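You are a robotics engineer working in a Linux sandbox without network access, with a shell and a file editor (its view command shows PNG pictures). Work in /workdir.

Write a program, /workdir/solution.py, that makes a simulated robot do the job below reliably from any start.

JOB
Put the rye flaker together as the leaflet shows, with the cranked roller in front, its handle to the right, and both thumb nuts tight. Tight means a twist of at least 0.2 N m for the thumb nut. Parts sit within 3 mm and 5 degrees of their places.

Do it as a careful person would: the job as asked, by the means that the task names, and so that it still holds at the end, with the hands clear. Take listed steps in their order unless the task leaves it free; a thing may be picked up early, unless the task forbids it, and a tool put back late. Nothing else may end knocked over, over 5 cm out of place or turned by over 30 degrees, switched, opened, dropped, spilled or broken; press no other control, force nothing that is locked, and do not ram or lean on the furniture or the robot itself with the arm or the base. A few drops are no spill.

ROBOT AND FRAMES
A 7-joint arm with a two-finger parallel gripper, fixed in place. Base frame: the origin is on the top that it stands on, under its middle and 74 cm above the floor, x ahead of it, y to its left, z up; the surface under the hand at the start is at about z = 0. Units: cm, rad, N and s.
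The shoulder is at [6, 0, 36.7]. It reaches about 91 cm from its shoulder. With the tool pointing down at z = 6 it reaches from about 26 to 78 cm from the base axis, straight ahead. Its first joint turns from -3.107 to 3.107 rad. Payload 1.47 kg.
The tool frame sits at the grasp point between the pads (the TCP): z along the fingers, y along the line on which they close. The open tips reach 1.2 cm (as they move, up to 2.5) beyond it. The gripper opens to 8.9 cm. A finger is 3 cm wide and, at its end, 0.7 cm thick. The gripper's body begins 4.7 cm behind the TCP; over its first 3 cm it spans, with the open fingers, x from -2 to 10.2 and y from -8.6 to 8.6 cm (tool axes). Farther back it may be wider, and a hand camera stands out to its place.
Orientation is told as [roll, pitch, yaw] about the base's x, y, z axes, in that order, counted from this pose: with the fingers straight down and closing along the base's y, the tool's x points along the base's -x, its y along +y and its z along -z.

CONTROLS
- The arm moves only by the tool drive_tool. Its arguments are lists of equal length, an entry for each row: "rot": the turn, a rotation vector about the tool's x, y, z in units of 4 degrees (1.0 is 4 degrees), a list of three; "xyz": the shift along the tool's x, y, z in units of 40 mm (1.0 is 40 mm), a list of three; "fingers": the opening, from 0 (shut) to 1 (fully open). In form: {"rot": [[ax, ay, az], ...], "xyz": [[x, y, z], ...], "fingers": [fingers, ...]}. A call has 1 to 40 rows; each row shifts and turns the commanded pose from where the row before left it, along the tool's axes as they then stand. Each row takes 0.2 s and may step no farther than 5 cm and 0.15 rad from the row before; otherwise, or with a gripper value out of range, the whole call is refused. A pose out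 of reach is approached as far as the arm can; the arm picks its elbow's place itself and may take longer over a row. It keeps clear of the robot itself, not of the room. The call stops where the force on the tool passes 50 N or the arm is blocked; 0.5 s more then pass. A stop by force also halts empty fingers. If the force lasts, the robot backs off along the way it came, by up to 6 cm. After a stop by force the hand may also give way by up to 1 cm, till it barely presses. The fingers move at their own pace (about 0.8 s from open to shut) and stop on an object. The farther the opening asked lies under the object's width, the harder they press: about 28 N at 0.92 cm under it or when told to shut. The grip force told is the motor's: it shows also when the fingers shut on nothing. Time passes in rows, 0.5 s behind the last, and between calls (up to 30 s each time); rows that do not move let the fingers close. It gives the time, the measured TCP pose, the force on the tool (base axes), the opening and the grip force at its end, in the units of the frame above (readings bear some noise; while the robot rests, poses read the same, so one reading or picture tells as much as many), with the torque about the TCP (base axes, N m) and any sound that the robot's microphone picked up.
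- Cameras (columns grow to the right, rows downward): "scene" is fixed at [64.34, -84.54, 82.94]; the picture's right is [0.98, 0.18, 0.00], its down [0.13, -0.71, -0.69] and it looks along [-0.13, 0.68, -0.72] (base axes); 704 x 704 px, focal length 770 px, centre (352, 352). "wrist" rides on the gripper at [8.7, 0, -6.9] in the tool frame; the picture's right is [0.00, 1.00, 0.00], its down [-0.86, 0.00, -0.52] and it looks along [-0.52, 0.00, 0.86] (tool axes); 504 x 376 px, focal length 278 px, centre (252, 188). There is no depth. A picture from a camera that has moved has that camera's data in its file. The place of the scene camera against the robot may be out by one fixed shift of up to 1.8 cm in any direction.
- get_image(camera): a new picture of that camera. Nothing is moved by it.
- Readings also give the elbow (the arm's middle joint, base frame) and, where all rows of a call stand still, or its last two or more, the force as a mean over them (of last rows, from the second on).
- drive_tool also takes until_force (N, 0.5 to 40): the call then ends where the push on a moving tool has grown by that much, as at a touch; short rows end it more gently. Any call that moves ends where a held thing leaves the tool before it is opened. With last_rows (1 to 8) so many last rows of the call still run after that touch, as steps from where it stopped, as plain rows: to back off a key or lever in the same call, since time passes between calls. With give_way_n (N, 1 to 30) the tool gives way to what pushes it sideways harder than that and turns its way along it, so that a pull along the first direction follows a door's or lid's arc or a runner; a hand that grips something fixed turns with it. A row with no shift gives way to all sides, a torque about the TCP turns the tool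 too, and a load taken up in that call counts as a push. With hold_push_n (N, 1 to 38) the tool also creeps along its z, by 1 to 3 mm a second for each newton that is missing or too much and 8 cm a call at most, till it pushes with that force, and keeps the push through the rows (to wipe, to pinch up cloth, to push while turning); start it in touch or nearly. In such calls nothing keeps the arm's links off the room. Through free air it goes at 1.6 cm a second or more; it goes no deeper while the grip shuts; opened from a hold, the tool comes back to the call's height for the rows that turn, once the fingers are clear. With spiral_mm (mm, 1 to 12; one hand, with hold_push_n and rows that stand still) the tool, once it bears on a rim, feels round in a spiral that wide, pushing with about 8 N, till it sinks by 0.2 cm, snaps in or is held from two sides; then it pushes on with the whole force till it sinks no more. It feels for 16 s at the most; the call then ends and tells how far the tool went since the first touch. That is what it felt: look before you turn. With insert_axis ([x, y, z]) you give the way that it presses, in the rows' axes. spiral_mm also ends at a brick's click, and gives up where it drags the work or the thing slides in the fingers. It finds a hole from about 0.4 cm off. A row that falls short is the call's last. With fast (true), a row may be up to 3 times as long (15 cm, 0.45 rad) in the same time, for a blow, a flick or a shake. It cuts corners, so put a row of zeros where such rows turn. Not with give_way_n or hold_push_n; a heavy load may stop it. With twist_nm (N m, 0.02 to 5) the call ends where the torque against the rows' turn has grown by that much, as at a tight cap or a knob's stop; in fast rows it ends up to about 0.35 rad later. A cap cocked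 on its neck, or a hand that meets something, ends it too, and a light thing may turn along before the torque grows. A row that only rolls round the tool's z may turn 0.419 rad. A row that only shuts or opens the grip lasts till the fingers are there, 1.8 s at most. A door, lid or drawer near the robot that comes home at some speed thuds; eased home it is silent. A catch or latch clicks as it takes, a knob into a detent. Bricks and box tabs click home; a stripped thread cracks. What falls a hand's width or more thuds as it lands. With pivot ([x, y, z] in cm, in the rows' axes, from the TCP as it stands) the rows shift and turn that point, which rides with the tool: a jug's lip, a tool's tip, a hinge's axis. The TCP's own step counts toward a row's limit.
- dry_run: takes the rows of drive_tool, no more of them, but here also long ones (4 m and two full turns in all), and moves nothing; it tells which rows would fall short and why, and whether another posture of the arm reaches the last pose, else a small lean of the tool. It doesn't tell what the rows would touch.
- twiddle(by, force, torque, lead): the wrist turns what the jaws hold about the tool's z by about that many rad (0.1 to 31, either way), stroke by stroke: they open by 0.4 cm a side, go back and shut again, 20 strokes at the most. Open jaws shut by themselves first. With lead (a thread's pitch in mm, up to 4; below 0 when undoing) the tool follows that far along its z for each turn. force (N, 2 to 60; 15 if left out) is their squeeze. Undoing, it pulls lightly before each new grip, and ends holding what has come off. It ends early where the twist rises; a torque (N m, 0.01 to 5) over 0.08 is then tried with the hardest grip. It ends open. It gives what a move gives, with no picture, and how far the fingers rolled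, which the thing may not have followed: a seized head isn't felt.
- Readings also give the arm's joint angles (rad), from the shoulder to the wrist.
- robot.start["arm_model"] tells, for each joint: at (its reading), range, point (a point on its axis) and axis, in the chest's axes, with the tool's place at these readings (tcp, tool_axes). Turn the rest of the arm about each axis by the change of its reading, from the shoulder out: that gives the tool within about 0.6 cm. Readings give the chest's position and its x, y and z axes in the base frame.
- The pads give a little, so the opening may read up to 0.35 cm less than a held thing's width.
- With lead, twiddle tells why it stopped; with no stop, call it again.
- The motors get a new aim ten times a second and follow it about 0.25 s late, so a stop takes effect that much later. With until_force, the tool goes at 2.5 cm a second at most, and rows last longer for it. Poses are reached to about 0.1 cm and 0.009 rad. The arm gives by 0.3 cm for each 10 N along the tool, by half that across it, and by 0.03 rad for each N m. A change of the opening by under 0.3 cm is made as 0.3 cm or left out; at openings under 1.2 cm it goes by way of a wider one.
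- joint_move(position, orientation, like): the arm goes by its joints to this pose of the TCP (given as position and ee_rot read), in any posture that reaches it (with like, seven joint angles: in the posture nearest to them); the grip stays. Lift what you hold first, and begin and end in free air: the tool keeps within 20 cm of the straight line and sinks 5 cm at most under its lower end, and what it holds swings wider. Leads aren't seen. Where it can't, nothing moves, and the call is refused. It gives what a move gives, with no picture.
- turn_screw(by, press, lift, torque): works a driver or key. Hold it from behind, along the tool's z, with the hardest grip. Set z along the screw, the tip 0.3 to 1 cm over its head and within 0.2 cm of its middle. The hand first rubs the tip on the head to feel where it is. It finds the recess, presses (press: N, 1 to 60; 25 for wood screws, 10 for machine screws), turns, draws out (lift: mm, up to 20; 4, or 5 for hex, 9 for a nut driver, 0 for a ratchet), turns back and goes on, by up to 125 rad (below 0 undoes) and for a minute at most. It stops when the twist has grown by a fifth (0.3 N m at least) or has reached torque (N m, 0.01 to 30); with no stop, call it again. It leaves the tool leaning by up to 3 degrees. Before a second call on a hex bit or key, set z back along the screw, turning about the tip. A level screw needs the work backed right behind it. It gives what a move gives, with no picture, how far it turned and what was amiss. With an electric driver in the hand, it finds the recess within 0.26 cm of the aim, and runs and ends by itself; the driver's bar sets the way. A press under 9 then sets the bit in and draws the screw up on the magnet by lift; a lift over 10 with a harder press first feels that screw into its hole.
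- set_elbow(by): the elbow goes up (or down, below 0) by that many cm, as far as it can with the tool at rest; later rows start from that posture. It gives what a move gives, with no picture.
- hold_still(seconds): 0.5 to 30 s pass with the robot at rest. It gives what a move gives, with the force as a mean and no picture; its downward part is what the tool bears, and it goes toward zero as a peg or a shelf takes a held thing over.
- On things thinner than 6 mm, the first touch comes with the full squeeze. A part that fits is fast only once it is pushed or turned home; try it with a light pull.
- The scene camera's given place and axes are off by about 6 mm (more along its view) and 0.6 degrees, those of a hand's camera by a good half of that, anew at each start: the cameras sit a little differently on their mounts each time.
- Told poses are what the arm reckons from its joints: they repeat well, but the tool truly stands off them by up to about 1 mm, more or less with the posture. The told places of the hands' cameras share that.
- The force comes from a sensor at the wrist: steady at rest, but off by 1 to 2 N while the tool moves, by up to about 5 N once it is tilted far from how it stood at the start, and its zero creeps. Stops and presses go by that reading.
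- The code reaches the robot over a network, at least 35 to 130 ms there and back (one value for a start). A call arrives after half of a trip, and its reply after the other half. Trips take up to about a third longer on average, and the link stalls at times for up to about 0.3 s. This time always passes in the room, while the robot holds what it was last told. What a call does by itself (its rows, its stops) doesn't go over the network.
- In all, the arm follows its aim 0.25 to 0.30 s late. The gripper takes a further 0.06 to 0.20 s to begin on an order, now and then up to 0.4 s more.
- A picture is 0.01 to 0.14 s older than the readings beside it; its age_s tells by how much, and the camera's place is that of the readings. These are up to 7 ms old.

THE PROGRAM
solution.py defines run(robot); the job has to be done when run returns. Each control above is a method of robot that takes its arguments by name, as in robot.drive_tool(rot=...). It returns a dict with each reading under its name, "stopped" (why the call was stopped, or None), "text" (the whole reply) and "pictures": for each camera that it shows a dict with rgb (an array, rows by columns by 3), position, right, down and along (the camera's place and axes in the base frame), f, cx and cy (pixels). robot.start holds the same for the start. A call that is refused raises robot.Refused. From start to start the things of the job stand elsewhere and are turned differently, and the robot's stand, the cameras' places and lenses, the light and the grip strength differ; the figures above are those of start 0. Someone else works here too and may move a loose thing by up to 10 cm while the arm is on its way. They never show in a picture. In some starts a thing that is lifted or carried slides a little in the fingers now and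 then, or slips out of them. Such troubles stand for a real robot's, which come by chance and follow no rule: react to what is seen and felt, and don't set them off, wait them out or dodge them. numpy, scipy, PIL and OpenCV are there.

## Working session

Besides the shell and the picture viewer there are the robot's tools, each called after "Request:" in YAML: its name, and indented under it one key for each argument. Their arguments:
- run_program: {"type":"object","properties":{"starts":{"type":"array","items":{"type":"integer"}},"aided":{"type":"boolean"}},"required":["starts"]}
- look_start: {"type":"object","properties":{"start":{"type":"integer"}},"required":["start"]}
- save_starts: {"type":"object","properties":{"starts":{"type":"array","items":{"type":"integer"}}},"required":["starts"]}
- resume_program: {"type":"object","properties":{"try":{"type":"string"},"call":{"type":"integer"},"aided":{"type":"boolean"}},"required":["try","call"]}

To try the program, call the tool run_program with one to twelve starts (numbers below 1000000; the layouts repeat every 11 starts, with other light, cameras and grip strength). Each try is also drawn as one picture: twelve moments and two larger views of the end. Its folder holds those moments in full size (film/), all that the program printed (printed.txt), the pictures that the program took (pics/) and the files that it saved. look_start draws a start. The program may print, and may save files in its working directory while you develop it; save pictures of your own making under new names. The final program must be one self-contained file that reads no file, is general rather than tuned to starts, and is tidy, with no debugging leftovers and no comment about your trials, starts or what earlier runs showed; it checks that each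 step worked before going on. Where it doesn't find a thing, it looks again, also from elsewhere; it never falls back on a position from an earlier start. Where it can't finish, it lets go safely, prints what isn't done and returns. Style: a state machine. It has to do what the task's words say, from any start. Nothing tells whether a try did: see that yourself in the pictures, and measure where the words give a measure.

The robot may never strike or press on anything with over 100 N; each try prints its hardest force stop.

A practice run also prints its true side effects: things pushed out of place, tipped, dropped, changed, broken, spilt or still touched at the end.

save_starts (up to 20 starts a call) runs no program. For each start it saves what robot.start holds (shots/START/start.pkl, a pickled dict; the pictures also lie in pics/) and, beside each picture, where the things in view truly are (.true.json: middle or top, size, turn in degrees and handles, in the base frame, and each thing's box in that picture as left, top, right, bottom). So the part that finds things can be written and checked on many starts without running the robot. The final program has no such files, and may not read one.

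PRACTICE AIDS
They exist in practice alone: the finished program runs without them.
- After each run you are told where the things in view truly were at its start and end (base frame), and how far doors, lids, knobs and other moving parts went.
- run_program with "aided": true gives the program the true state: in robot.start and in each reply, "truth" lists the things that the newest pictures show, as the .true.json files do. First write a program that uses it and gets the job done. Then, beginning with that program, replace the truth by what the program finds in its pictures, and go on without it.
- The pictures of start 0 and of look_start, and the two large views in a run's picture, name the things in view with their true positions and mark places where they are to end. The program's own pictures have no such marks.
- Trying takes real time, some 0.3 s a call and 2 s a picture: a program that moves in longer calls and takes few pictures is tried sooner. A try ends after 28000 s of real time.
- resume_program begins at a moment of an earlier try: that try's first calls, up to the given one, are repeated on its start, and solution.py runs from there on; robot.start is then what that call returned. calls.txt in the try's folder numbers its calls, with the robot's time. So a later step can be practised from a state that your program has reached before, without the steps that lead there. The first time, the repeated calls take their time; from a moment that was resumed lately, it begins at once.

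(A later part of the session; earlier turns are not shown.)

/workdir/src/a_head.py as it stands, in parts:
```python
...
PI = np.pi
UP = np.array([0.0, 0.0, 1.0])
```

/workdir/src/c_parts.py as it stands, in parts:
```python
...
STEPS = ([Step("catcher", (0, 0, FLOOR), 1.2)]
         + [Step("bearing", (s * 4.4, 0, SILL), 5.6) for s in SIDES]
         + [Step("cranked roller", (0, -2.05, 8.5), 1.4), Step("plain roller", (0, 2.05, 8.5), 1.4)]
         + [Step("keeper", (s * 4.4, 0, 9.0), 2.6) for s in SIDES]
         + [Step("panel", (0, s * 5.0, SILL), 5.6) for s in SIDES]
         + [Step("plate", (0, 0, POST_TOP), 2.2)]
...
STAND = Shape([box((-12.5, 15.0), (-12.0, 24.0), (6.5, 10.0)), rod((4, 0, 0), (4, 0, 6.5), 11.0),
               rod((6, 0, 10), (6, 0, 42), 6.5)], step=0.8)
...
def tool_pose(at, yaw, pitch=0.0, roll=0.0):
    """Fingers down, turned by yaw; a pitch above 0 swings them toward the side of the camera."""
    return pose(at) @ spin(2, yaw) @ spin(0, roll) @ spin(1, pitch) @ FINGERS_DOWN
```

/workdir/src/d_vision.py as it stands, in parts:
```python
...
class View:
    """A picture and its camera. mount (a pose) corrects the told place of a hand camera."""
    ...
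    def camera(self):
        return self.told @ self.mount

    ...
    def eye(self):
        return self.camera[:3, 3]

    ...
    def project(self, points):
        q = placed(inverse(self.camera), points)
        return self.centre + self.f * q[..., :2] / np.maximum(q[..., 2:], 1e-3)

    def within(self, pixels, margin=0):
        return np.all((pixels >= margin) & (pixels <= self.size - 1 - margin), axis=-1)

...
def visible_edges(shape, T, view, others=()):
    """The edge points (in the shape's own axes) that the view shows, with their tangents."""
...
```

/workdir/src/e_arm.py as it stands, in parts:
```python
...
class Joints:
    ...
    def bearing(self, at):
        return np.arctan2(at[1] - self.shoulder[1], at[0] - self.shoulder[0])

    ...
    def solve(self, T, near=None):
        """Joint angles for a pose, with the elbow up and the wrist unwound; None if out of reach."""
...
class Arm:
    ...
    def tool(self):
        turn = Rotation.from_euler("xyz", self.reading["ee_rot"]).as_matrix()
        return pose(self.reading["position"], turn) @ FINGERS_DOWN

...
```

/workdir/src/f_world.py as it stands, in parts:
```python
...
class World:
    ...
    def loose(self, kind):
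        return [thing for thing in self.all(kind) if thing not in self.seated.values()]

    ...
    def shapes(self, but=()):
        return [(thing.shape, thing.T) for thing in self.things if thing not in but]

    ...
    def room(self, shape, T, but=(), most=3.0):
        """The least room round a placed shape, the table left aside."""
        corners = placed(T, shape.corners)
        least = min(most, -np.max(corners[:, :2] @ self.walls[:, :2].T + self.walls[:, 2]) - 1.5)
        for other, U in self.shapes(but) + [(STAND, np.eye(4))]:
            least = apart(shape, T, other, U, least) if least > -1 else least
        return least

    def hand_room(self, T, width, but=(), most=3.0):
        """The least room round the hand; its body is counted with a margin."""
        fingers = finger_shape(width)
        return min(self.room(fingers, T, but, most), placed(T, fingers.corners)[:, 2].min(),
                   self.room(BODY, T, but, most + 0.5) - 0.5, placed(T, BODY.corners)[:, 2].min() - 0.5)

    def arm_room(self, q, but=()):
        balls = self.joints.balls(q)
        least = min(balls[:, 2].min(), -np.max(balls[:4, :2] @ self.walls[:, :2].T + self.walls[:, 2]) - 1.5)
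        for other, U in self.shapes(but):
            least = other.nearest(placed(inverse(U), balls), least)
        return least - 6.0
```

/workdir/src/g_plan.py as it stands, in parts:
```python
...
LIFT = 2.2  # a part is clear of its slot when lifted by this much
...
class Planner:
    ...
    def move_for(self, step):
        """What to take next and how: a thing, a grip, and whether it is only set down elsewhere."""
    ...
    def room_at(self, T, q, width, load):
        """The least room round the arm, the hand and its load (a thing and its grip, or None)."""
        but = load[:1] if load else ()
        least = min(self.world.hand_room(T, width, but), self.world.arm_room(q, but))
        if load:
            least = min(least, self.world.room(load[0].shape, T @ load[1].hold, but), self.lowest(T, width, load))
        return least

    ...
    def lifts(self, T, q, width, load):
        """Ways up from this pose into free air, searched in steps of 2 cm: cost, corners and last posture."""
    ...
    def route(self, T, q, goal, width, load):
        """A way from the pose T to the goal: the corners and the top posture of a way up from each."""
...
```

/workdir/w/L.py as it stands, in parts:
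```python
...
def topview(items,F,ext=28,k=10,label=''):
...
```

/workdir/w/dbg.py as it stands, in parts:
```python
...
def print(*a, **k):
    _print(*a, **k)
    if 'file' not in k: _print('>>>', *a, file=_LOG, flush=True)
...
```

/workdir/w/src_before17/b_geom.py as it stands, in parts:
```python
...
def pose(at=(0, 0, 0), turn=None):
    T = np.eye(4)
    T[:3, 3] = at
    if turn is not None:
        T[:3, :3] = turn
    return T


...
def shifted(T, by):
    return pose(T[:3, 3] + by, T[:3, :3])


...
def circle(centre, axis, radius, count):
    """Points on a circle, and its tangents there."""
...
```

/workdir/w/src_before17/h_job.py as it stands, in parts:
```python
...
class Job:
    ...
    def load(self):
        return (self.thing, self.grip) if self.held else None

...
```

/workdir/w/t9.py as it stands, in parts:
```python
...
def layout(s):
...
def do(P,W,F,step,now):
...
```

```bash
cd /workdir && cat src/j_job.py; cat w/dbg.py; cat w/L.py; cat w/t9.py; cat w/lg.sh; cat w/show.py
```

```text
# ---------------------------------------------------------------- the job

MOST_TRIES = 20  # plans and troubles in one step


class Job:
    """The state machine. Each state is a method that returns the next state; a Trouble leads to `recover`."""

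    def __init__(self, robot):
        self.robot, self.hand = robot, Hand(robot)
        self.arm, self.world, self.planner = self.hand.arm, self.hand.world, self.hand.planner
        self.eyes = Eyes(self.hand)
        self.step = self.thing = self.grip = self.path = None
        self.parking = False  # the thing in hand is only to be set down elsewhere
        self.fallen = set()  # the kinds of which a part may have fallen
        self.tries = collections.Counter()

    def run(self):
        state = self.rise
        while state:
            try:
                state = state()
            except (Trouble, self.robot.Refused) as trouble:
                print("trouble:", trouble)
                state = self.recover

    @property
    def frame(self):
        return self.world.one("frame")

    def seat(self, height=0.0):
        """The pose of the part that far over its seat."""
        return shifted(self.frame.T @ self.path[-1], height * UP)

    # ------------------------------------------------------------ getting to know the table

    def rise(self):
        """Bring the hand high over the table, away from the walls and from the arm itself."""
        arm, world = self.arm, self.world
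        world.add_table(View(self.robot.start["pictures"]["scene"]))
        cells = world.cells(radius=55.0)
        cramped = np.maximum(18 - world.inside_rim(cells), 0) + np.maximum(38 - arm.joints.radius(cells.T), 0)
        start = cells[np.argmin(np.linalg.norm(cells - arm.aim[:3, 3], axis=1) + 5 * cramped)]
        for x, y in (arm.aim[:2, 3], start[:2]):
            arm.line(pose((x, y, 36.0), arm.aim[:3, :3]))
        return self.survey

    def survey(self):
        """Look over the table for the leaflet and the frame."""
        eyes, world = self.eyes, self.world
        self.tries[None] += 4
        eyes.scan()
        if not world.one("leaflet"):
            eyes.spot_leaflet()
        if not world.one("leaflet"):
            raise Trouble("the leaflet was not found")
        world.unknown = 11.0
        T, score = eyes.search("frame", world.cells(), [np.eye(4)], eyes.views)
        if score < DOUBTFUL:
            raise Trouble("the frame was not found")
        world.things.append(Thing("frame", T))
        return self.calibrate

    def calibrate(self):
        """See the frame from all sides; that tells how the camera sits on the hand."""
        eyes, frame, leaflet, views = self.eyes, self.frame, self.world.one("leaflet"), []
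        for turn in (-2.4, -0.8, 0.8, 2.4):
            views += self.hand.look_at(frame.at + 7 * UP, 22.0, turns=(turn, 0.8 * turn, 1.15 * turn), pitches=(0, 0.2))
        eyes.views += views
        if len(views) < 3 or not eyes.calibrate(frame, views):
            self.world.forget(frame)
            raise Trouble("the frame does not look as it should")
        leaflet.T = Search("leaflet", eyes.views).settle(leaflet.T, 1.0)[0]
        return self.find

    def find(self):
        """Look for the missing parts: where one was lost, then all over the table, then lying in any way."""
        eyes, world, lost = self.eyes, self.world, self.hand.lost
        world.unknown, self.hand.lost = 11.0, None
        if lost is not None:
            eyes.look_round(lost, 36.0, (0, -1.6, 1.6))
        eyes.spot_parts(world.cells() if lost is None else world.cells(lost, 25.0), self.fallen)
        for scan in range(3):
            if world.missing():
                eyes.scan()
                eyes.spot_parts(world.cells(), self.fallen | set(world.missing() if scan else ()))
        world.unknown, eyes.views = 8.5, []
        if world.missing():
            print("not found:", ", ".join(world.missing()))
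        return self.choose

    # ------------------------------------------------------------ taking a part

    def choose(self):
        """Take up the leaflet's next step."""
        self.step = next((step for step in STEPS if step not in self.world.seated), None)
        if self.step is None:
            return self.inspect
        return self.plan if self.world.loose(self.step.kind) else self.give_up

    def plan(self):
        """Choose a part and a grip; a part may first have to go to a better place."""
        self.tries[self.step] += 1
        if self.hand.lost is not None:
            return self.find
        if self.tries[self.step] > MOST_TRIES:
            return self.give_up
        self.thing = self.world.loose(self.step.kind)[0]
        if self.thing.kind == "catcher" and self.thing.carrier:
            return self.push
        move = self.planner.move_for(self.step)
        if move is None:
            print(f"no way to bring the {self.step.kind} to its seat")
            return self.give_up
        self.thing, self.grip, self.parking = move
        return self.reach

    def reach(self):
        """Go over the part and look at it once more: it or a neighbour may have been moved."""
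        thing, grip, before = self.thing, self.grip, self.thing.T
        self.arm.grip(grip.opening)
        self.hand.travel(backed(grip.tool(before), APPROACH))
        view = self.hand.look()
        if not self.eyes.measure(thing, view):
            self.hand.lose(thing if thing.carrier in (None, self.frame) else thing.carrier, thing.middle)
            raise Trouble(f"the {thing.kind} is not where it was")
        far, angle = gap(before, thing.T)
        if self.eyes.notice_changes(view, [thing, thing.carrier]) or far > 1.5 or angle > 0.3:
            return self.plan
        return self.take if np.isfinite(self.planner.pick_cost(thing, thing.T, grip)) else self.plan

    def take(self):
        """Come down round the part, grip it and lift it clear."""
        hand, thing = self.hand, self.thing
        tool = self.grip.tool(thing.T)
        hand.line(backed(tool, 5.5))
        if hand.feel(backed(tool, 4.0), 5.0, 2.5) or not self.eyes.still_there(thing, hand.look()):
            raise Trouble(f"the {thing.kind} is no longer before the fingers")
        if hand.feel(tool, 5.0, 2.5) and gap(self.arm.tool, tool)[0] > 0.2:
            raise Trouble(f"the fingers met something on the way to the {thing.kind}")
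        lift = self.step.entry + 0.6 if thing.carrier is self.frame else LIFT
        hand.close_on(thing, self.grip)
        hand.line(shifted(tool, lift * UP), speed=8.0)
        return self.park if self.parking else self.carry

    def park(self):
        """Set the part down on a free place, or in its rest or holder."""
        hand, thing, grip = self.hand, self.thing, self.grip
        seating = self.planner.seating(thing, self.step) if thing.kind == self.step.kind else ()
        place = self.planner.parking(thing, grip, seating) or self.planner.parking(thing, grip, ())
        if place is None:
            raise Trouble(f"no place to set the {thing.kind} down")
        T, carrier = place
        hand.travel(grip.tool(shifted(T, 5 * UP)))
        hand.unloaded = self.arm.rest()
        view = hand.look()
        if self.tries[self.step] < MOST_TRIES:
            hand.follow_slide(view)
        if carrier:
            slot = inverse(carrier.T) @ T
            self.eyes.measure(carrier, view)
            T = carrier.T @ slot
        hand.bring(shifted(T, LIFT * UP), speed=8.0, settle=1)
        hand.lead(T, 0.5 if carrier else 1.2)
        hand.let_go(T, carrier)
        return self.plan

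    # ------------------------------------------------------------ seating it

    def carry(self):
        """Bring the part over its seat."""
        planner, thing = self.planner, self.thing
        self.path = planner.way_in(thing, planner.ways_in(thing, self.step), self.grip)[1]
        if self.path is None:
            return self.park
        self.hand.travel(self.grip.tool(self.frame.T @ self.path[0]))
        return self.align

    def align(self):
        """Measure the part and the frame in one picture, from high up and again just over the guides."""
        hand = self.hand
        hand.unloaded = self.arm.rest()
        for height in (0.7, 0.3):
            view = hand.look()
            slid = hand.follow_slide(view)
            if not self.eyes.measure_frame(view):
                if not self.eyes.measure(self.frame, view):
                    raise Trouble("the frame is not where it was")
                return self.back_out
            if slid and self.planner.way_in(self.thing, [(0, self.path)], self.grip)[1] is None:
                return self.back_out
            hand.bring(shifted(self.frame.T @ self.path[1], (self.step.entry + height) * UP), speed=8.0, settle=2)
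        return {"catcher": self.slide, "nut": self.screw}.get(self.step.kind, self.insert)

    def insert(self):
        self.hand.lead(self.seat(), 0.6)
        self.hand.let_go(self.seat(), self.frame)
        return self.check

    def slide(self):
        """Lower the catcher before its rails and slide it in as far as the hand can go."""
        hand, start = self.hand, self.frame.T @ self.path[1]
        hand.lead(shifted(start, -0.1 * UP), 0.35)
        hand.line(shifted(self.arm.aim, 0.15 * UP))
        hand.lead(self.seat(), 0.3, self.frame.T[:3, 1], beyond=0.0)
        hand.let_go(self.seat(-0.1), self.frame)
        return self.push

    def push(self):
        """Push the catcher home."""
        hand, catcher = self.hand, self.thing
        tools = self.planner.shove(placed(inverse(self.frame.T), catcher.at)[1], [catcher], 0.2)
        if tools is None:
            raise Trouble("no room to push the catcher")
        above, start, end, away = tools
        self.arm.grip(STRADDLE)
        hand.travel(above)
        if hand.feel(start, 5.0, 2.5):
            raise Trouble("the fingers met something before the catcher")
        hand.feel(end, 4.0 + self.tries[self.step], 2.0)
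        hand.line(away, speed=10.0, settle=1)
        return self.check

    def screw(self):
        """Put the nut on its stud and turn it till it is tight."""
        self.hand.lead(self.seat(THREAD_START), 0.35)
        for _ in range(6):
            twist = self.arm.tighten()
            if twist >= TIGHT:
                break
        self.hand.gripped = 0.0
        self.hand.let_go(self.seat(), self.frame)
        if twist < TIGHT:
            raise Trouble("the nut does not come tight")
        return self.check

    def check(self):
        """See that the part sits in its seat."""
        view = self.hand.look()
        self.eyes.measure_frame(view)
        if not self.eyes.in_seat(self.thing, self.step, [view]):
            raise Trouble(f"the {self.thing.kind} does not sit in its seat")
        self.world.seated[self.step] = self.thing
        return self.choose

    # ------------------------------------------------------------ troubles and the end

    def recover(self):
        """Get clear of whatever went wrong, and go on from what is known now."""
        arm, hand = self.arm, self.hand
        self.tries[self.step] += 2
        if self.tries[self.step] > MOST_TRIES:
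            return self.give_up
        if self.step is None:
            return self.find if self.frame else self.survey
        if hand.load:
            return self.back_out
        if self.thing not in self.world.things and not self.thing.carrier:
            self.fallen.add(self.thing.kind)
        arm.grip(max(arm.opening, arm.width, self.grip.loose))
        if arm.aim[2, 3] < STUD_TOP + 4:
            arm.feel(backed(arm.aim, APPROACH), 10.0)
        return self.plan

    def back_out(self):
        """Draw the held part out of its guides; try again once, and after that grip it anew."""
        arm, frame = self.arm, self.frame
        self.tries[self.step] += 1
        rise = STUD_TOP + 1.5 - self.planner.lowest(arm.aim, arm.width, self.hand.load)
        if np.linalg.norm((arm.aim[:3, 3] - frame.at)[:2]) > 18:
            rise = LIFT
        self.hand.feel(shifted(arm.aim, max(rise, 0.5) * UP), 20.0, 2.5)
        return self.park if self.parking or self.tries[self.step] % 6 < 3 else self.carry

    def inspect(self):
        """Look at the whole flaker from two sides, with the hand well clear."""
        eyes, world = self.eyes, self.world
        eyes.look_round(self.frame.at + 10 * UP, 30.0, (-1.2, 1.2))
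        views, eyes.views = eyes.views, []
        for step, thing in list(world.seated.items()):
            shown = sum(len(visible_edges(thing.shape, thing.T, view, world.shapes([thing]))[0]) for view in views)
            if shown > 100 and not eyes.in_seat(thing, step, views):
                del world.seated[step]
                return self.choose
        print("the flaker is together")
        return None

    def give_up(self):
        """Set down what is held, go clear and tell what is left."""
        arm, hand = self.arm, self.hand
        try:
            if hand.load:
                self.park()
        except (Trouble, self.robot.Refused):
            if hand.load:
                arm.feel(shifted(arm.aim, -arm.aim[2, 3] * UP), 4.0)
                arm.grip(self.grip.loose)
        arm.feel(shifted(arm.aim, APPROACH * UP), 10.0)
        print("not done:", ", ".join(step.kind for step in STEPS if step not in self.world.seated))
        return None


def run(robot):
    Job(robot).run()
import pickle, time, sys
np.set_printoptions(precision=2, suppress=True, linewidth=200)
_LOG = open('log.txt', 'w')
def log(*a): print(*a, file=_LOG, flush=True)
_print = print
def print(*a, **k):
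    _print(*a, **k)
    if 'file' not in k: _print('>>>', *a, file=_LOG, flush=True)
_shots = []
class Spy:
    def __init__(s, r): s.r = r; s.start = r.start; s.Refused = r.Refused; s.n = 0; s.job = None
    def __getattr__(s, name):
        def f(**k):
            try: o = getattr(s.r, name)(**k)
            except s.r.Refused as e:
                s.n += 1; log(s.n, name, 'REFUSED', e); raise
            s.n += 1
            if name == 'get_image':
                p = dict(o['pictures'][k['camera']]); j = s.job
                p.update(tag='%d %s' % (s.n, j.state), cam=k['camera'], truth=o.get('truth'), width=j.arm.width, n=s.n, state=j.state, mount=j.hand.mount.copy() if j.step else j.hand.mount,
                         things=[(t.kind, t.T.copy()) for t in j.world.things], held=j.hand.load and (j.thing.kind, j.grip.hold.copy()), held_index=j.hand.load and j.world.things.index(j.thing))
                _shots.append(p); log(s.n, 'picture', len(_shots) - 1)
            elif 'position' in o:
                opt = {a: b for a, b in k.items() if a not in ('rot', 'xyz', 'fingers', 'position', 'orientation', 'like', 'insert_axis')}
                log(s.n, name[:5], len(k.get('xyz', [])), opt or '', 't', o['time'], np.array(o['position']), 'F', np.array(o['ft_force']), 'w', o['width'], o['grasp_force'],
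                    'q', np.round(o['joint angles'], 1) if name == 'joint_move' else '', (o['stopped'] or '')[:90], {a: b for a, b in o.items() if a not in KEYS and 'stopped' not in a} or '')
                if name == 'twiddle' or 'spiral_mm' in k: log('   TEXT', o['text'].split('chest axes')[-1].split('\n', 1)[-1].replace('\n', ' | '), o['ft_torque'])
            return o
        return f
KEYS = ('stopped', 'text', 'time', 'position', 'ee_rot', 'ft_force', 'ft_torque', 'width', 'grasp_force', 'joint angles', 'elbow', 'chest position', 'chest axes', 'pictures', 'truth', 'mean force', "joints allow a turn about the tool's z of")
def _wrap(name):
    f = getattr(Job, name)
    def g(self):
        self.state = name; t0 = time.process_time()
        log('==', name, self.step and self.step.kind, self.thing and self.thing.kind)
        try: return f(self)
        finally:
            if time.process_time() - t0 > 3: log('   cpu', round(time.process_time() - t0, 1))
            if name == 'find': log('   ', ' | '.join('%s %s %d' % (t.kind, t.at[:2], np.degrees(yaw_of(t.T))) for t in self.world.things), 'missing', self.world.missing())
            if name == 'plan' and self.grip: log('    grip tilt %d w %.1f cost %.2f park %s at %s' % (np.degrees(np.arccos(min(1, -self.grip.tool(self.thing.T)[2, 2]))), self.grip.width, self.grip.cost, self.parking, self.thing.at))
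            if name == 'calibrate': log('    mount', self.hand.mount[:3, 3], np.degrees(turn_vector(self.hand.mount[:3, :3])))
    setattr(Job, name, g)
for _n in STATES if 'STATES' in globals() else 'rise survey calibrate plan reach take park carry align insert slide push screw check recover back_out find inspect give_up'.split():
    if hasattr(Job, _n): _wrap(_n)
_fit = fit
_names = {id(v): k for k, v in SHAPES.items()}
def fit(shape, T, views, others=(), slack=0.6, play=ON_TABLE, about=None, calibrate=False):
    U, sc = _fit(shape, T, views, others, slack, play, about, calibrate)
    if sys._getframe(1).f_code.co_name not in ('settle', 'spot_riders', '<genexpr>'):
        A = T if about is None else about
        log('    fit', _names.get(id(shape)), 'score %.2f' % sc, 'd', A[:3, :3].T @ (U[:3, 3] - T[:3, 3]), 'r', np.degrees(A[:3, :3].T @ turn_vector(U[:3, :3] @ T[:3, :3].T)))
    return U, sc
_among = Search.among
def among(self, cells, ways):
    T, sc = _among(self, cells, ways); log('    among', self.kind, '%.2f' % sc, T[:3, 3], 'up %.2f' % T[2, 2]); return T, sc
Search.among = among
_measure = Eyes.measure
def measure(self, thing, view):
    T = thing.T; ok = _measure(self, thing, view); log('    measure', thing.kind, ok, thing.at - T[:3, 3], round(np.degrees(gap(T, thing.T)[1]), 1), err(thing)); return ok
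Eyes.measure = measure
_in_seat = Eyes.in_seat
def in_seat(self, thing, step, views):
    ok = _in_seat(self, thing, step, views); log('    in_seat', thing.kind, ok, err(thing)); return ok
Eyes.in_seat = in_seat
KIND={'flaker frame':'frame','enamel catcher':'catcher','bronze bearing':'bearing','black keeper':'keeper','green panel':'panel','cranked roller':'cranked roller','plain roller':'plain roller','top plate':'plate','copper hopper':'hopper','thumb nut':'nut','panel holder':'holder','roller rest':'rest','leaflet':'leaflet'}
def err(thing):
    if not _shots or not _shots[-1]['truth']: return ''
    c = [t for t in _shots[-1]['truth'] if KIND.get(t['name']) == thing.kind]
    if not c: return ''
    mid = placed(thing.T, thing.shape.middle)
    t = min(c, key=lambda t: np.linalg.norm(mid - t['centre']))
    n = TURNS[thing.kind]
    return 'ERR %s %.1f tilt %.1f/%s' % (thing.T[:3, :3].T @ (mid - t['centre']), np.degrees(wrap((yaw_of(thing.T) - np.radians(t['yaw'])) * n) / n), np.degrees(np.arccos(min(1, thing.T[2, 2]))), t['tilt'])
_mh = Hand.follow_slide
def follow_slide(self, view):
    r = _mh(self, view); log('    hold', 'SLID' if r else '', err(self.load[0])); return r
Hand.follow_slide = follow_slide
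_mf = Eyes.measure_frame
def measure_frame(self, view):
    r = _mf(self, view); F = self.world.one('frame'); log('    frame', r, F.at, round(np.degrees(yaw_of(F.T)), 2), err(F)); return r
Eyes.measure_frame = measure_frame
def run(robot):
    spy = Spy(robot); job = spy.job = Job(spy); job.state = ''
    try: job.run()
    finally:
        pickle.dump(_shots, open('shots.pkl', 'wb'))
        pickle.dump({k: v for k, v in robot.start.items()}, open('start.pkl', 'wb'))
import os; os.environ['OPENBLAS_NUM_THREADS']='1'
import sys,glob,pickle,json,time; sys.path.insert(0,'/workdir/w')
from vw import load, mont
for f in sorted(glob.glob('/workdir/src/[a-z]_*.py')): exec(compile(open(f).read(),f,'exec'))
np.set_printoptions(precision=2,suppress=True,linewidth=170)
exec('def draw'+open('/workdir/w/dims.py').read().split('def draw')[1].split('def fitdims')[0])
def start(s): return pickle.load(open(f'/workdir/shots/{s}/start.pkl','rb'))
KIND={'flaker frame':'frame','enamel catcher':'catcher','bronze bearing':'bearing','black keeper':'keeper','green panel':'panel','cranked roller':'cranked roller','plain roller':'plain roller','top plate':'plate','copper hopper':'hopper','thumb nut':'nut','panel holder':'holder','roller rest':'rest','leaflet':'leaflet'}
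def true_pose(t):
    k=KIND.get(t['name']); 
    if k is None: return None,None
    c=np.array(t['centre'],float); T=upright(c[0],c[1],np.radians(t['yaw']),t['foot_top_z'][0])
    if k=='frame': T=T@pose((0,2.25,0))
    if k=='catcher': T=T@pose((0,1,0))
    if k=='leaflet': T=T@pose((0,-9.65,0))
    if 'roller' in k: T[:3,3]=t['handles'][0]
    return k,T
def truths(shots):
    d={}
    for p in shots:
        for t in p['truth'] or []: d[(t['name'],tuple(np.round(np.array(t['centre'])/2)))]=t
    return [true_pose(t) for t in d.values() if t['name'] in KIND]
def topview(items,F,ext=28,k=10,label=''):
    im=np.full((2*ext*k,2*ext*k,3),255,np.uint8); B=inverse(F)
    for g in range(-25,26,5):
        c=int((ext+g)*k); cv2.line(im,(c,0),(c,2*ext*k),(225,225,225)); cv2.line(im,(0,c),(2*ext*k,c),(225,225,225))
    for shape,T in items:
        for so in shape.solids:
            P=placed(B@T,so.corners)[:,:2]*(1,-1)
            cv2.polylines(im,[cv2.convexHull(((P+ext)*k).astype(np.int32))],True,(150,60,0),1)
    r=placed(B,(6,0,0))[:2]*(1,-1); cv2.line(im,(ext*k,ext*k),tuple(((r+ext)*k).astype(int)),(0,0,255))
    cv2.putText(im,label,(5,20),0,.7,(0,0,0),2); return im
def rebuild(run,i):
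    sh=load(run+'/'); p=sh[i]; st=pickle.load(open('/workdir/runs/%s/start.pkl'%run,'rb')); J=Joints(st); W=World(J); P=Planner(W)
    W.add_table(View(st['pictures']['scene']))
    for o in sh:
        if o['state'] in ('survey','gather','find'): W.add_table(View(o))
    W.things=[Thing(k,T) for k,T in p['things']]
    if W.one('leaflet'): W.square_walls()
    F=W.one('frame')
    for t in W.things:
        for c in W.things:
            if c.kind in CARRIED and t.kind in CARRIED[c.kind][0] and np.linalg.norm((t.at-c.at)[:2])<5: t.carrier=c
        if F and t is not F and any(s.kind==t.kind and np.linalg.norm(placed(F.T,s.seat)-t.at)<.5 for s in STEPS): t.carrier=F
    for s in STEPS:
        for t in W.things:
            if F and s.kind==t.kind and np.linalg.norm(placed(F.T,s.seat)-t.at)<.5: W.seated[s]=t
    return sh,J,W,P
def view(p):
    v=View(p,p['mount'].copy()); v.tool=v.told@inverse(HAND_CAMERA); v.blockers=[(finger_shape(p['width']),v.tool),(STAND,np.eye(4))]; return v
exec(open('/workdir/w/L.py').read())
def layout(s):
    sh=load('007_start%d/'%s); tr=truths(sh); J=Joints(start(s)); W=World(J); P=Planner(W)
    for p in sh:
        if p['tag']!='scene0': W.add_table(View(p))
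    W.things=[Thing(k,T) for k,T in tr]; W.square_walls(); F=W.one('frame'); W.unknown=8.5
    for t in W.things:
        if 'roller' in t.kind: t.carrier=W.one('rest')
        if t.kind=='panel': t.carrier=W.one('holder')
    return J,W,P,F
def go(P,now,goal,width,load):
    r=P.route(now,P.joints.solve(now),goal,width,load)
    if r is None: print('NOROUTE',end=' ')
    elif len(r[0])>2 or len(r[2])>2: print('bend%d,%d'%(len(r[0]),len(r[2])),end=' ')
    return goal
def do(P,W,F,step,now):
    t0=time.time()
    for rep in range(4):
        r=P.move_for(step)
        if not r: break
        t,g,park=r; go(P,now,backed(g.tool(t.T),APPROACH),g.opening,None); now=shifted(g.tool(t.T),LIFT*UP); t.carrier=None
        if not park: break
        print('(park %s p%.0f w%.1f)'%(t.kind[:4],np.degrees(np.arccos(min(1,-now[2,2]))),g.width),end=' ')
        T,c=P.parking(t,g,P.seating(t,step) if t.kind==step.kind else ()); go(P,now,g.tool(shifted(T,5*UP)),g.width,(t,g)); t.T,t.carrier=T,c; now=shifted(g.tool(T),7*UP)
    if r and not r[2]:
        c,path=P.way_in(t,P.ways_in(t,step),g); go(P,now,g.tool(F.T@path[0]),g.width,(t,g)); now=shifted(g.tool(F.T@path[-1]),7*UP)
        print('%s p%.0f w%.1f %s%.0fs |'%(step.kind[:4],np.degrees(np.arccos(min(1,-now[2,2]))),g.width,'y%.1f,%.1f '%(path[1][1,3],path[2][1,3]) if step.kind=='catcher' else '',time.time()-t0),end=' ',flush=True)
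    else: t=W.loose(step.kind)[0]; print('%s FAIL %.0fs |'%(step.kind,time.time()-t0),end=' ',flush=True)
    t.T=F.T@pose(step.seat); t.carrier=F; W.seated[step]=t
    return now
if sys.argv[0].endswith('t9.py'):
  for s in map(int,sys.argv[1:]):
    J,W,P,F=layout(s); print('\n',s,end=' '); now=tool_pose(F.at+30*UP,J.bearing(F.at)+PI)
    for step in STEPS: now=do(P,W,F,step,now)
#!/bin/bash
# lg.sh run from-pattern
sed -n "/$2/,\$p" /workdir/runs/$1/log.txt | grep -v "^[0-9]* drive 1  " | sed 's/stopped in row/stop r/; s/the force on the tool changed by as much as was asked.*/force/; s/until_force/uf/; s/ q  / /' | cut -c1-${3:-170}
exec(open('/workdir/w/L.py').read())
# show.py run idx[,idx..] [k] [raw]
sh=load(sys.argv[1]+'/'); ims=[]
k=float(sys.argv[3]) if len(sys.argv)>3 else 1.5
for i in map(int,sys.argv[2].split(',')):
    p=sh[i]; v=View(p,p['mount'] if p['cam']=='wrist' else None)
    tool=v.told@inverse(HAND_CAMERA); v.blockers=[(finger_shape(p['width']),tool)] if p['cam']=='wrist' else []
    items=[(SHAPES[a],T) for a,T in p['things']]
    if p['held']:
        H=tool@p['held'][1]; c=[j for j,(a,T) in enumerate(p['things']) if a==p['held'][0]]
        j=p.get('held_index',c[0]); items[j]=(items[j][0],H)
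    im=cv2.resize(np.ascontiguousarray(v.rgb[:,:,::-1]),None,fx=k,fy=k,interpolation=cv2.INTER_CUBIC)
    if 'raw' not in sys.argv:
      for shape,T in items:
        P,_=visible_edges(shape,T,v,[o for o in items if o[1] is not T])
        for a in (v.project(placed(T,P))+.5)*k-.5: cv2.circle(im,(int(a[0]*8),int(a[1]*8)),6,(255,0,255),-1,cv2.LINE_AA,3)
    cv2.putText(im,'%d: %s'%(i,p['tag']),(3,14),0,.5,(0,255,255)); ims.append(im)
n=2 if k>1.1 else 3
while len(ims)%n and len(ims)>n: ims.append(ims[0]*0)
cv2.imwrite('/workdir/w/a.png',np.vstack([np.hstack(ims[i:i+n]) for i in range(0,len(ims),n)]))
```

```bash
cd /workdir && nproc && python3 - <<'E'
s=open('w/t9.py').read()
s=s.replace("r=P.route(now,P.joints.solve(now),goal,width,load)","""q=P.joints.solve(now)
    if q is None: q=P.joints.solve(now,P.joints.solve(shifted(now,-3*UP)))
    if q is None: print('NOQ',end=' '); return goal
    r=P.route(now,q,goal,width,load)""")
open('w/t9.py','w').write(s)
E
for s in 7 8 9 10; do (timeout 550 python3 w/t9.py $s > w/o$s.txt 2>&1 &) ; done; sleep 100; cat w/o7.txt w/o8.txt w/o9.txt w/o10.txt
```

```text
2

 7 (park catc p20 w5.6) catc p0 w5.6 y-11.9,-6.0 29s | bear p0 w1.6 2s | (park bear p30 w1.6) bear p0 w1.6 10s | (park nut p10 w2.6) cran p0 w4.0 6s | plai p0 w3.0 1s | keep p0 w1.6 1s | keep p10 w1.6 1s | pane p10 w0.4 1s | pane p20 w0.4 1s | plat p0 w3.9 1s | nut p0 w2.6 1s | nut p0 w2.6 1s | hopp p0 w5.5 0s | 
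 8 (park catc p30 w2.2) NOROUTE catc p0 w5.6 y-11.9,-6.0 29s | bear p0 w1.6 1s | bear p0 w1.6 1s | (park nut p10 w2.6) cran p0 w4.0 8s | plai p0 w3.0 1s | keep p0 w1.6 1s | keep p0 w1.6 1s | pane p0 w0.4 1s | pane p0 w0.4 1s | plat p10 w3.9 1s | nut p0 w2.6 1s | nut p0 w2.6 1s | hopp p0 w5.5 1s | 
 9 catc p0 w5.6 y-11.9,-6.0 10s | bear p0 w1.6 2s | bear p0 w1.6 2s | cran p0 w4.0 2s | plai p10 w3.0 2s | keep p0 w1.6 2s | keep p20 w1.6 2s | pane p0 w0.4 2s | pane p0 w0.4 1s | plat p0 w3.9 2s | nut p0 w2.6 3s | (park nut p10 w2.6) nut p0 w2.6 9s | (park hopp p30 w0.1) hopp p0 w5.5 4s | 
 10 (park catc p10 w5.6) NOROUTE catc p0 w5.6 y-11.9,-6.0 39s | bear p0 w1.6 1s | bear p0 w1.6 1s | NOROUTE cran p20 w3.0 2s | plai p10 w3.0 1s | keep p0 w1.6 1s | keep p0 w1.6 1s | pane p0 w0.4 1s | pane p0 w0.4 1s | plat p0 w3.9 1s | nut p0 w2.6 1s | bend3,2 nut p0 w2.6 1s | hopp p0 w5.5 1s | 
```

```bash
cd /workdir && cat > w/t21.py <<'E'
exec(open('/workdir/w/t9.py').read())
def go(P,now,goal,width,load):
    q=P.joints.solve(now)
    r=P.route(now,q,goal,width,load)
    if r is None:
        qg=P.joints.solve(goal)
        a=P.lifts(now,q,width,load); b=P.lifts(goal,qg,width,load) if qg is not None else None
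        print('\nNOROUTE',now[:3,3],q,'->',goal[:3,3],qg,'load',load and load[0].kind,'lifts',len(a),b and len(b), 'room', P.room_at(now,q,width,load))
        for c,cs,qq in a: print('   up',round(c,1),[T[:3,3] for T in cs])
        for c,cs,qq in b or []: print('   dn',round(c,1),[T[:3,3] for T in cs])
    return goal
s=int(sys.argv[1])
J,W,P,F=layout(s); print('\n',s,end=' '); now=tool_pose(F.at+30*UP,J.bearing(F.at)+PI)
for step in STEPS[:int(sys.argv[2])]: now=do(P,W,F,step,now)
E
(python3 w/t21.py 8 1 > w/o8.txt 2>&1 &); python3 w/t21.py 10 4; cat w/o8.txt
```

```text
 10 (park catc p10 w5.6) 
NOROUTE [73.96 30.23  5.28] [ 0.43  1.28 -0.01  0.86 -0.02  0.83  0.16] -> [ 31.97 -34.12   8.08] [-0.85  0.36 -0.07  2.53 -0.04  0.08  0.19] load catcher lifts 12 13 room 2.0174387832881706
   up 8.0 [array([73.96, 30.23,  5.28]), array([73.96, 30.23, 13.28])]
   up 10.0 [array([73.96, 30.23,  5.28]), array([73.96, 30.23, 15.28])]
   up 12.0 [array([73.96, 30.23,  5.28]), array([73.96, 30.23, 17.28])]
   up 14.0 [array([73.96, 30.23,  5.28]), array([73.96, 30.23, 19.28])]
   up 16.0 [array([73.96, 30.23,  5.28]), array([73.96, 30.23, 21.28])]
   up 18.0 [array([73.96, 30.23,  5.28]), array([73.96, 30.23, 23.28])]
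   up 20.0 [array([73.96, 30.23,  5.28]), array([73.96, 30.23, 25.28])]
   up 24.3 [array([73.96, 30.23,  5.28]), array([73.96, 30.23, 25.28]), array([71.96, 30.23, 27.28])]
   up 27.2 [array([73.96, 30.23,  5.28]), array([73.96, 30.23, 25.28]), array([69.96, 30.23, 29.28])]
   up 30.0 [array([73.96, 30.23,  5.28]), array([73.96, 30.23, 25.28]), array([67.96, 30.23, 31.28])]
   up 32.8 [array([73.96, 30.23,  5.28]), array([73.96, 30.23, 25.28]), array([65.96, 30.23, 33.28])]
   up 35.6 [array([73.96, 30.23,  5.28]), array([73.96, 30.23, 25.28]), array([63.96, 30.23, 35.28])]
   dn 4.0 [array([ 31.97, -34.12,   8.08]), array([ 31.97, -34.12,  12.08])]
   dn 6.0 [array([ 31.97, -34.12,   8.08]), array([ 31.97, -34.12,  14.08])]
   dn 8.0 [array([ 31.97, -34.12,   8.08]), array([ 31.97, -34.12,  16.08])]
   dn 10.0 [array([ 31.97, -34.12,   8.08]), array([ 31.97, -34.12,  18.08])]
   dn 12.0 [array([ 31.97, -34.12,   8.08]), array([ 31.97, -34.12,  20.08])]
   dn 14.0 [array([ 31.97, -34.12,   8.08]), array([ 31.97, -34.12,  22.08])]
   dn 16.0 [array([ 31.97, -34.12,   8.08]), array([ 31.97, -34.12,  24.08])]
   dn 18.0 [array([ 31.97, -34.12,   8.08]), array([ 31.97, -34.12,  26.08])]
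   dn 20.0 [array([ 31.97, -34.12,   8.08]), array([ 31.97, -34.12,  28.08])]
   dn 22.0 [array([ 31.97, -34.12,   8.08]), array([ 31.97, -34.12,  30.08])]
   dn 24.0 [array([ 31.97, -34.12,   8.08]), array([ 31.97, -34.12,  32.08])]
   dn 26.0 [array([ 31.97, -34.12,   8.08]), array([ 31.97, -34.12,  34.08])]
   dn 28.0 [array([ 31.97, -34.12,   8.08]), array([ 31.97, -34.12,  36.08])]
catc p0 w5.6 y-11.9,-6.0 18s | bear p0 w1.6 1s | bear p0 w1.6 1s | 
NOROUTE [23.24 -6.4  13.25] [-0.49 -0.32 -0.07  3.01  0.27  0.76  0.42] -> [45.82  5.15 20.55] [0.02 0.17 0.02 2.17 0.19 1.1  0.42] load cranked roller lifts 0 10 room 0.811155646793934
   dn 4.0 [array([45.82,  5.15, 20.55]), array([45.82,  5.15, 24.55])]
   dn 6.0 [array([45.82,  5.15, 20.55]), array([45.82,  5.15, 26.55])]
   dn 8.0 [array([45.82,  5.15, 20.55]), array([45.82,  5.15, 28.55])]
   dn 10.0 [array([45.82,  5.15, 20.55]), array([45.82,  5.15, 30.55])]
   dn 12.0 [array([45.82,  5.15, 20.55]), array([45.82,  5.15, 32.55])]
   dn 14.0 [array([45.82,  5.15, 20.55]), array([45.82,  5.15, 34.55])]
   dn 16.0 [array([45.82,  5.15, 20.55]), array([45.82,  5.15, 36.55])]
   dn 18.0 [array([45.82,  5.15, 20.55]), array([45.82,  5.15, 38.55])]
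   dn 20.0 [array([45.82,  5.15, 20.55]), array([45.82,  5.15, 40.55])]
   dn 22.0 [array([45.82,  5.15, 20.55]), array([45.82,  5.15, 42.55])]
cran p20 w3.0 1s | 
 8 (park catc p30 w2.2) 
NOROUTE [ 76.   -40.13   6.34] [-0.58  1.35  0.09  0.85  0.09  0.43 -0.32] -> [  6.2  -54.22   9.14] [-1.79  0.58  0.17  2.34 -0.13 -0.29 -0.13] load catcher lifts 12 13 room 2.2
   up 8.0 [array([ 76.  , -40.13,   6.34]), array([ 76.  , -40.13,  14.34])]
   up 10.0 [array([ 76.  , -40.13,   6.34]), array([ 76.  , -40.13,  16.34])]
   up 12.0 [array([ 76.  , -40.13,   6.34]), array([ 76.  , -40.13,  18.34])]
   up 14.0 [array([ 76.  , -40.13,   6.34]), array([ 76.  , -40.13,  20.34])]
   up 16.0 [array([ 76.  , -40.13,   6.34]), array([ 76.  , -40.13,  22.34])]
   up 18.0 [array([ 76.  , -40.13,   6.34]), array([ 76.  , -40.13,  24.34])]
   up 20.0 [array([ 76.  , -40.13,   6.34]), array([ 76.  , -40.13,  26.34])]
   up 22.0 [array([ 76.  , -40.13,   6.34]), array([ 76.  , -40.13,  28.34])]
   up 24.0 [array([ 76.  , -40.13,   6.34]), array([ 76.  , -40.13,  30.34])]
   up 26.0 [array([ 76.  , -40.13,   6.34]), array([ 76.  , -40.13,  32.34])]
   up 28.0 [array([ 76.  , -40.13,   6.34]), array([ 76.  , -40.13,  34.34])]
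   up 32.3 [array([ 76.  , -40.13,   6.34]), array([ 76.  , -40.13,  34.34]), array([ 74.  , -40.13,  36.34])]
   dn 4.0 [array([  6.2 , -54.22,   9.14]), array([  6.2 , -54.22,  13.14])]
   dn 6.0 [array([  6.2 , -54.22,   9.14]), array([  6.2 , -54.22,  15.14])]
   dn 8.0 [array([  6.2 , -54.22,   9.14]), array([  6.2 , -54.22,  17.14])]
   dn 10.0 [array([  6.2 , -54.22,   9.14]), array([  6.2 , -54.22,  19.14])]
   dn 12.0 [array([  6.2 , -54.22,   9.14]), array([  6.2 , -54.22,  21.14])]
   dn 14.0 [array([  6.2 , -54.22,   9.14]), array([  6.2 , -54.22,  23.14])]
   dn 16.0 [array([  6.2 , -54.22,   9.14]), array([  6.2 , -54.22,  25.14])]
   dn 18.0 [array([  6.2 , -54.22,   9.14]), array([  6.2 , -54.22,  27.14])]
   dn 20.0 [array([  6.2 , -54.22,   9.14]), array([  6.2 , -54.22,  29.14])]
   dn 22.0 [array([  6.2 , -54.22,   9.14]), array([  6.2 , -54.22,  31.14])]
   dn 24.0 [array([  6.2 , -54.22,   9.14]), array([  6.2 , -54.22,  33.14])]
   dn 26.0 [array([  6.2 , -54.22,   9.14]), array([  6.2 , -54.22,  35.14])]
   dn 28.0 [array([  6.2 , -54.22,   9.14]), array([  6.2 , -54.22,  37.14])]
catc p0 w5.6 y-11.9,-6.0 12s | 
```

```bash
cd /workdir && cat > w/t22.py <<'E'
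exec(open('/workdir/w/t9.py').read())
J,W,P,F=layout(10)
for step in STEPS[:3]:
    t=W.loose(step.kind)[0]; t.T=F.T@pose(step.seat); t.carrier=F; W.seated[step]=t
t,g,park=P.move_for(STEPS[3]); print(t.T, park, g.width)
now=shifted(g.tool(t.T),LIFT*UP); q=J.solve(now); t.carrier=None
for dz in range(0,9):
  for d in [(0,0),(2,0),(0,-2),(2,-2),(4,0)]:
    U=shifted(now,(d[0],d[1],dz)); qq=J.solve(U,q)
    print(dz,d,None if qq is None else (round(W.hand_room(U,g.width,[t]),2),round(W.arm_room(qq,[t]),2),round(W.room(t.shape,U@g.hold,[t]),2), round(qq[3],2)),end=' | ')
  print()
print(J.low,J.high)
cv2.imwrite('w/a.png',topview(W.shapes()+[(STAND,np.eye(4))],pose((20,-5,0)),ext=25,k=14))
E
python3 w/t22.py
```

```text
[[-0.93  0.37  0.   22.8 ]
 [-0.37 -0.93  0.   -5.3 ]
 [ 0.    0.    1.    7.8 ]
 [ 0.    0.    0.    1.  ]] False 3.0
0 (0, 0) (np.float64(2.46), np.float64(13.55), np.float64(0.81), np.float64(3.01)) | 0 (2, 0) (np.float64(2.46), np.float64(12.61), np.float64(-0.07), np.float64(2.95)) | 0 (0, -2) (np.float64(2.48), np.float64(14.44), np.float64(0.74), np.float64(2.97)) | 0 (2, -2) (np.float64(1.93), np.float64(14.38), np.float64(0.68), np.float64(2.91)) | 0 (4, 0) (np.float64(2.46), np.float64(12.57), np.float64(-0.54), np.float64(2.89)) | 
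1 (0, 0) (3.0, np.float64(13.57), np.float64(0.51), np.float64(3.0)) | 1 (2, 0) (3.0, np.float64(13.57), np.float64(-0.07), np.float64(2.95)) | 1 (0, -2) (np.float64(2.98), np.float64(15.32), np.float64(0.51), np.float64(2.96)) | 1 (2, -2) (np.float64(2.27), np.float64(14.38), np.float64(0.51), np.float64(2.91)) | 1 (4, 0) (3.0, np.float64(13.57), np.float64(-0.54), np.float64(2.89)) | 
2 (0, 0) (3.0, np.float64(14.57), np.float64(-0.49), np.float64(3.0)) | 2 (2, 0) (3.0, np.float64(14.57), np.float64(-0.49), np.float64(2.94)) | 2 (0, -2) (3.0, np.float64(15.32), np.float64(-0.49), np.float64(2.96)) | 2 (2, -2) (np.float64(2.71), np.float64(14.57), np.float64(-0.49), np.float64(2.91)) | 2 (4, 0) (3.0, np.float64(14.57), np.float64(-0.54), np.float64(2.89)) | 
3 (0, 0) (3.0, np.float64(15.57), np.float64(-1.49), np.float64(2.99)) | 3 (2, 0) (3.0, np.float64(15.57), np.float64(-1.1), np.float64(2.94)) | 3 (0, -2) (3.0, np.float64(15.57), np.float64(-1.25), np.float64(2.95)) | 3 (2, -2) (3.0, np.float64(15.57), np.float64(-1.05), np.float64(2.9)) | 3 (4, 0) (3.0, np.float64(15.57), np.float64(-0.68), np.float64(2.88)) | 
4 (0, 0) (3.0, np.float64(16.57), np.float64(-1.65), np.float64(2.98)) | 4 (2, 0) (3.0, np.float64(16.57), np.float64(-1.18), np.float64(2.93)) | 4 (0, -2) (3.0, np.float64(16.57), np.float64(-1.58), np.float64(2.94)) | 4 (2, -2) (3.0, np.float64(16.57), np.float64(-1.18), np.float64(2.89)) | 4 (4, 0) (3.0, np.float64(15.8), np.float64(-0.39), np.float64(2.87)) | 
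5 (0, 0) (3.0, np.float64(17.57), np.float64(-1.69), np.float64(2.97)) | 5 (2, 0) (3.0, np.float64(17.49), np.float64(-1.14), np.float64(2.92)) | 5 (0, -2) (3.0, np.float64(17.57), np.float64(-1.45), np.float64(2.93)) | 5 (2, -2) (3.0, np.float64(17.57), np.float64(-1.09), np.float64(2.88)) | 5 (4, 0) (3.0, np.float64(15.8), np.float64(0.36), np.float64(2.86)) | 
6 (0, 0) (3.0, np.float64(18.56), np.float64(-0.69), np.float64(2.96)) | 6 (2, 0) (3.0, np.float64(17.49), np.float64(-0.69), np.float64(2.91)) | 6 (0, -2) (3.0, np.float64(18.57), np.float64(-0.67), np.float64(2.92)) | 6 (2, -2) (3.0, np.float64(18.55), np.float64(-0.64), np.float64(2.87)) | 6 (4, 0) (3.0, np.float64(16.37), np.float64(0.73), np.float64(2.85)) | 
7 (0, 0) None | 7 (2, 0) (3.0, np.float64(17.49), np.float64(0.31), np.float64(2.89)) | 7 (0, -2) (3.0, np.float64(19.57), np.float64(0.31), np.float64(2.9)) | 7 (2, -2) (3.0, np.float64(18.55), np.float64(0.31), np.float64(2.86)) | 7 (4, 0) (3.0, np.float64(17.37), np.float64(0.86), np.float64(2.84)) | 
8 (0, 0) None | 8 (2, 0) (3.0, np.float64(18.37), np.float64(1.31), np.float64(2.88)) | 8 (0, -2) (3.0, np.float64(20.25), np.float64(1.31), np.float64(2.89)) | 8 (2, -2) (3.0, np.float64(18.55), np.float64(1.31), np.float64(2.84)) | 8 (4, 0) (3.0, np.float64(18.37), np.float64(1.31), np.float64(2.83)) | 
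[-2.97 -0.6  -2.97  0.75 -2.97 -1.58 -2.97] [2.97 1.98 2.97 3.08 2.97 3.03 2.97]
```

View /workdir/w/a.png

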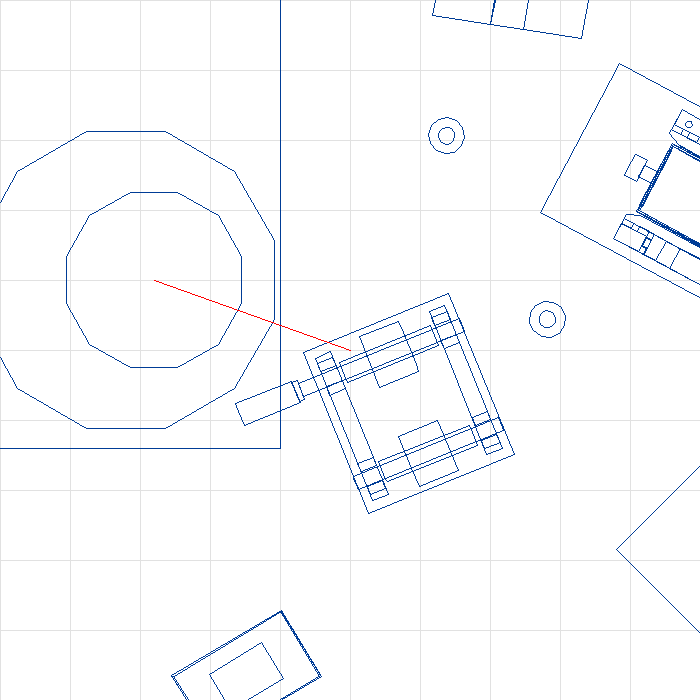

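```bash
cd /workdir && ls runs | grep start10; cat > w/t23.py <<'E'
exec(open('/workdir/w/L.py').read())
sh=load('007_start10/')
ims=[]
for i,p in enumerate(sh):
    v=View(p)
    px=v.project(np.array([[13.,-9,3]]))
    if v.within(px,30)[0] and (np.array([13,-9,3])-v.eye)@v.camera[:3,2]>0:
        print(i,p['tag'],v.eye,px)
        x,y=px[0].astype(int); r=90
        im=cv2.copyMakeBorder(np.ascontiguousarray(v.rgb[:,:,::-1]),r,r,r,r,0)
        k=3
        im=cv2.resize(im[y:y+2*r,x:x+2*r],None,fx=k,fy=k,interpolation=cv2.INTER_CUBIC)
        P,_=visible_edges(STAND,np.eye(4),v)
        for a in (v.project(P)-(x-r,y-r)+.5)*k-.5: cv2.circle(im,(int(a[0]),int(a[1])),1,(255,0,255),-1)
        cv2.putText(im,str(i),(3,14),0,.5,(0,255,255)); ims.append(im)
ims=ims[:6]
while len(ims)%3: ims.append(ims[0]*0)
cv2.imwrite('w/a.png',np.vstack([np.hstack(ims[i:i+3]) for i in range(0,len(ims),3)]))
E
python3 w/t23.py
```

```text
007_start10
016_start10
0 scene0 [52.38 88.76 87.6 ] [[470.24 280.72]]
7 scene1 [52.38 88.76 87.6 ] [[470.24 280.72]]
```

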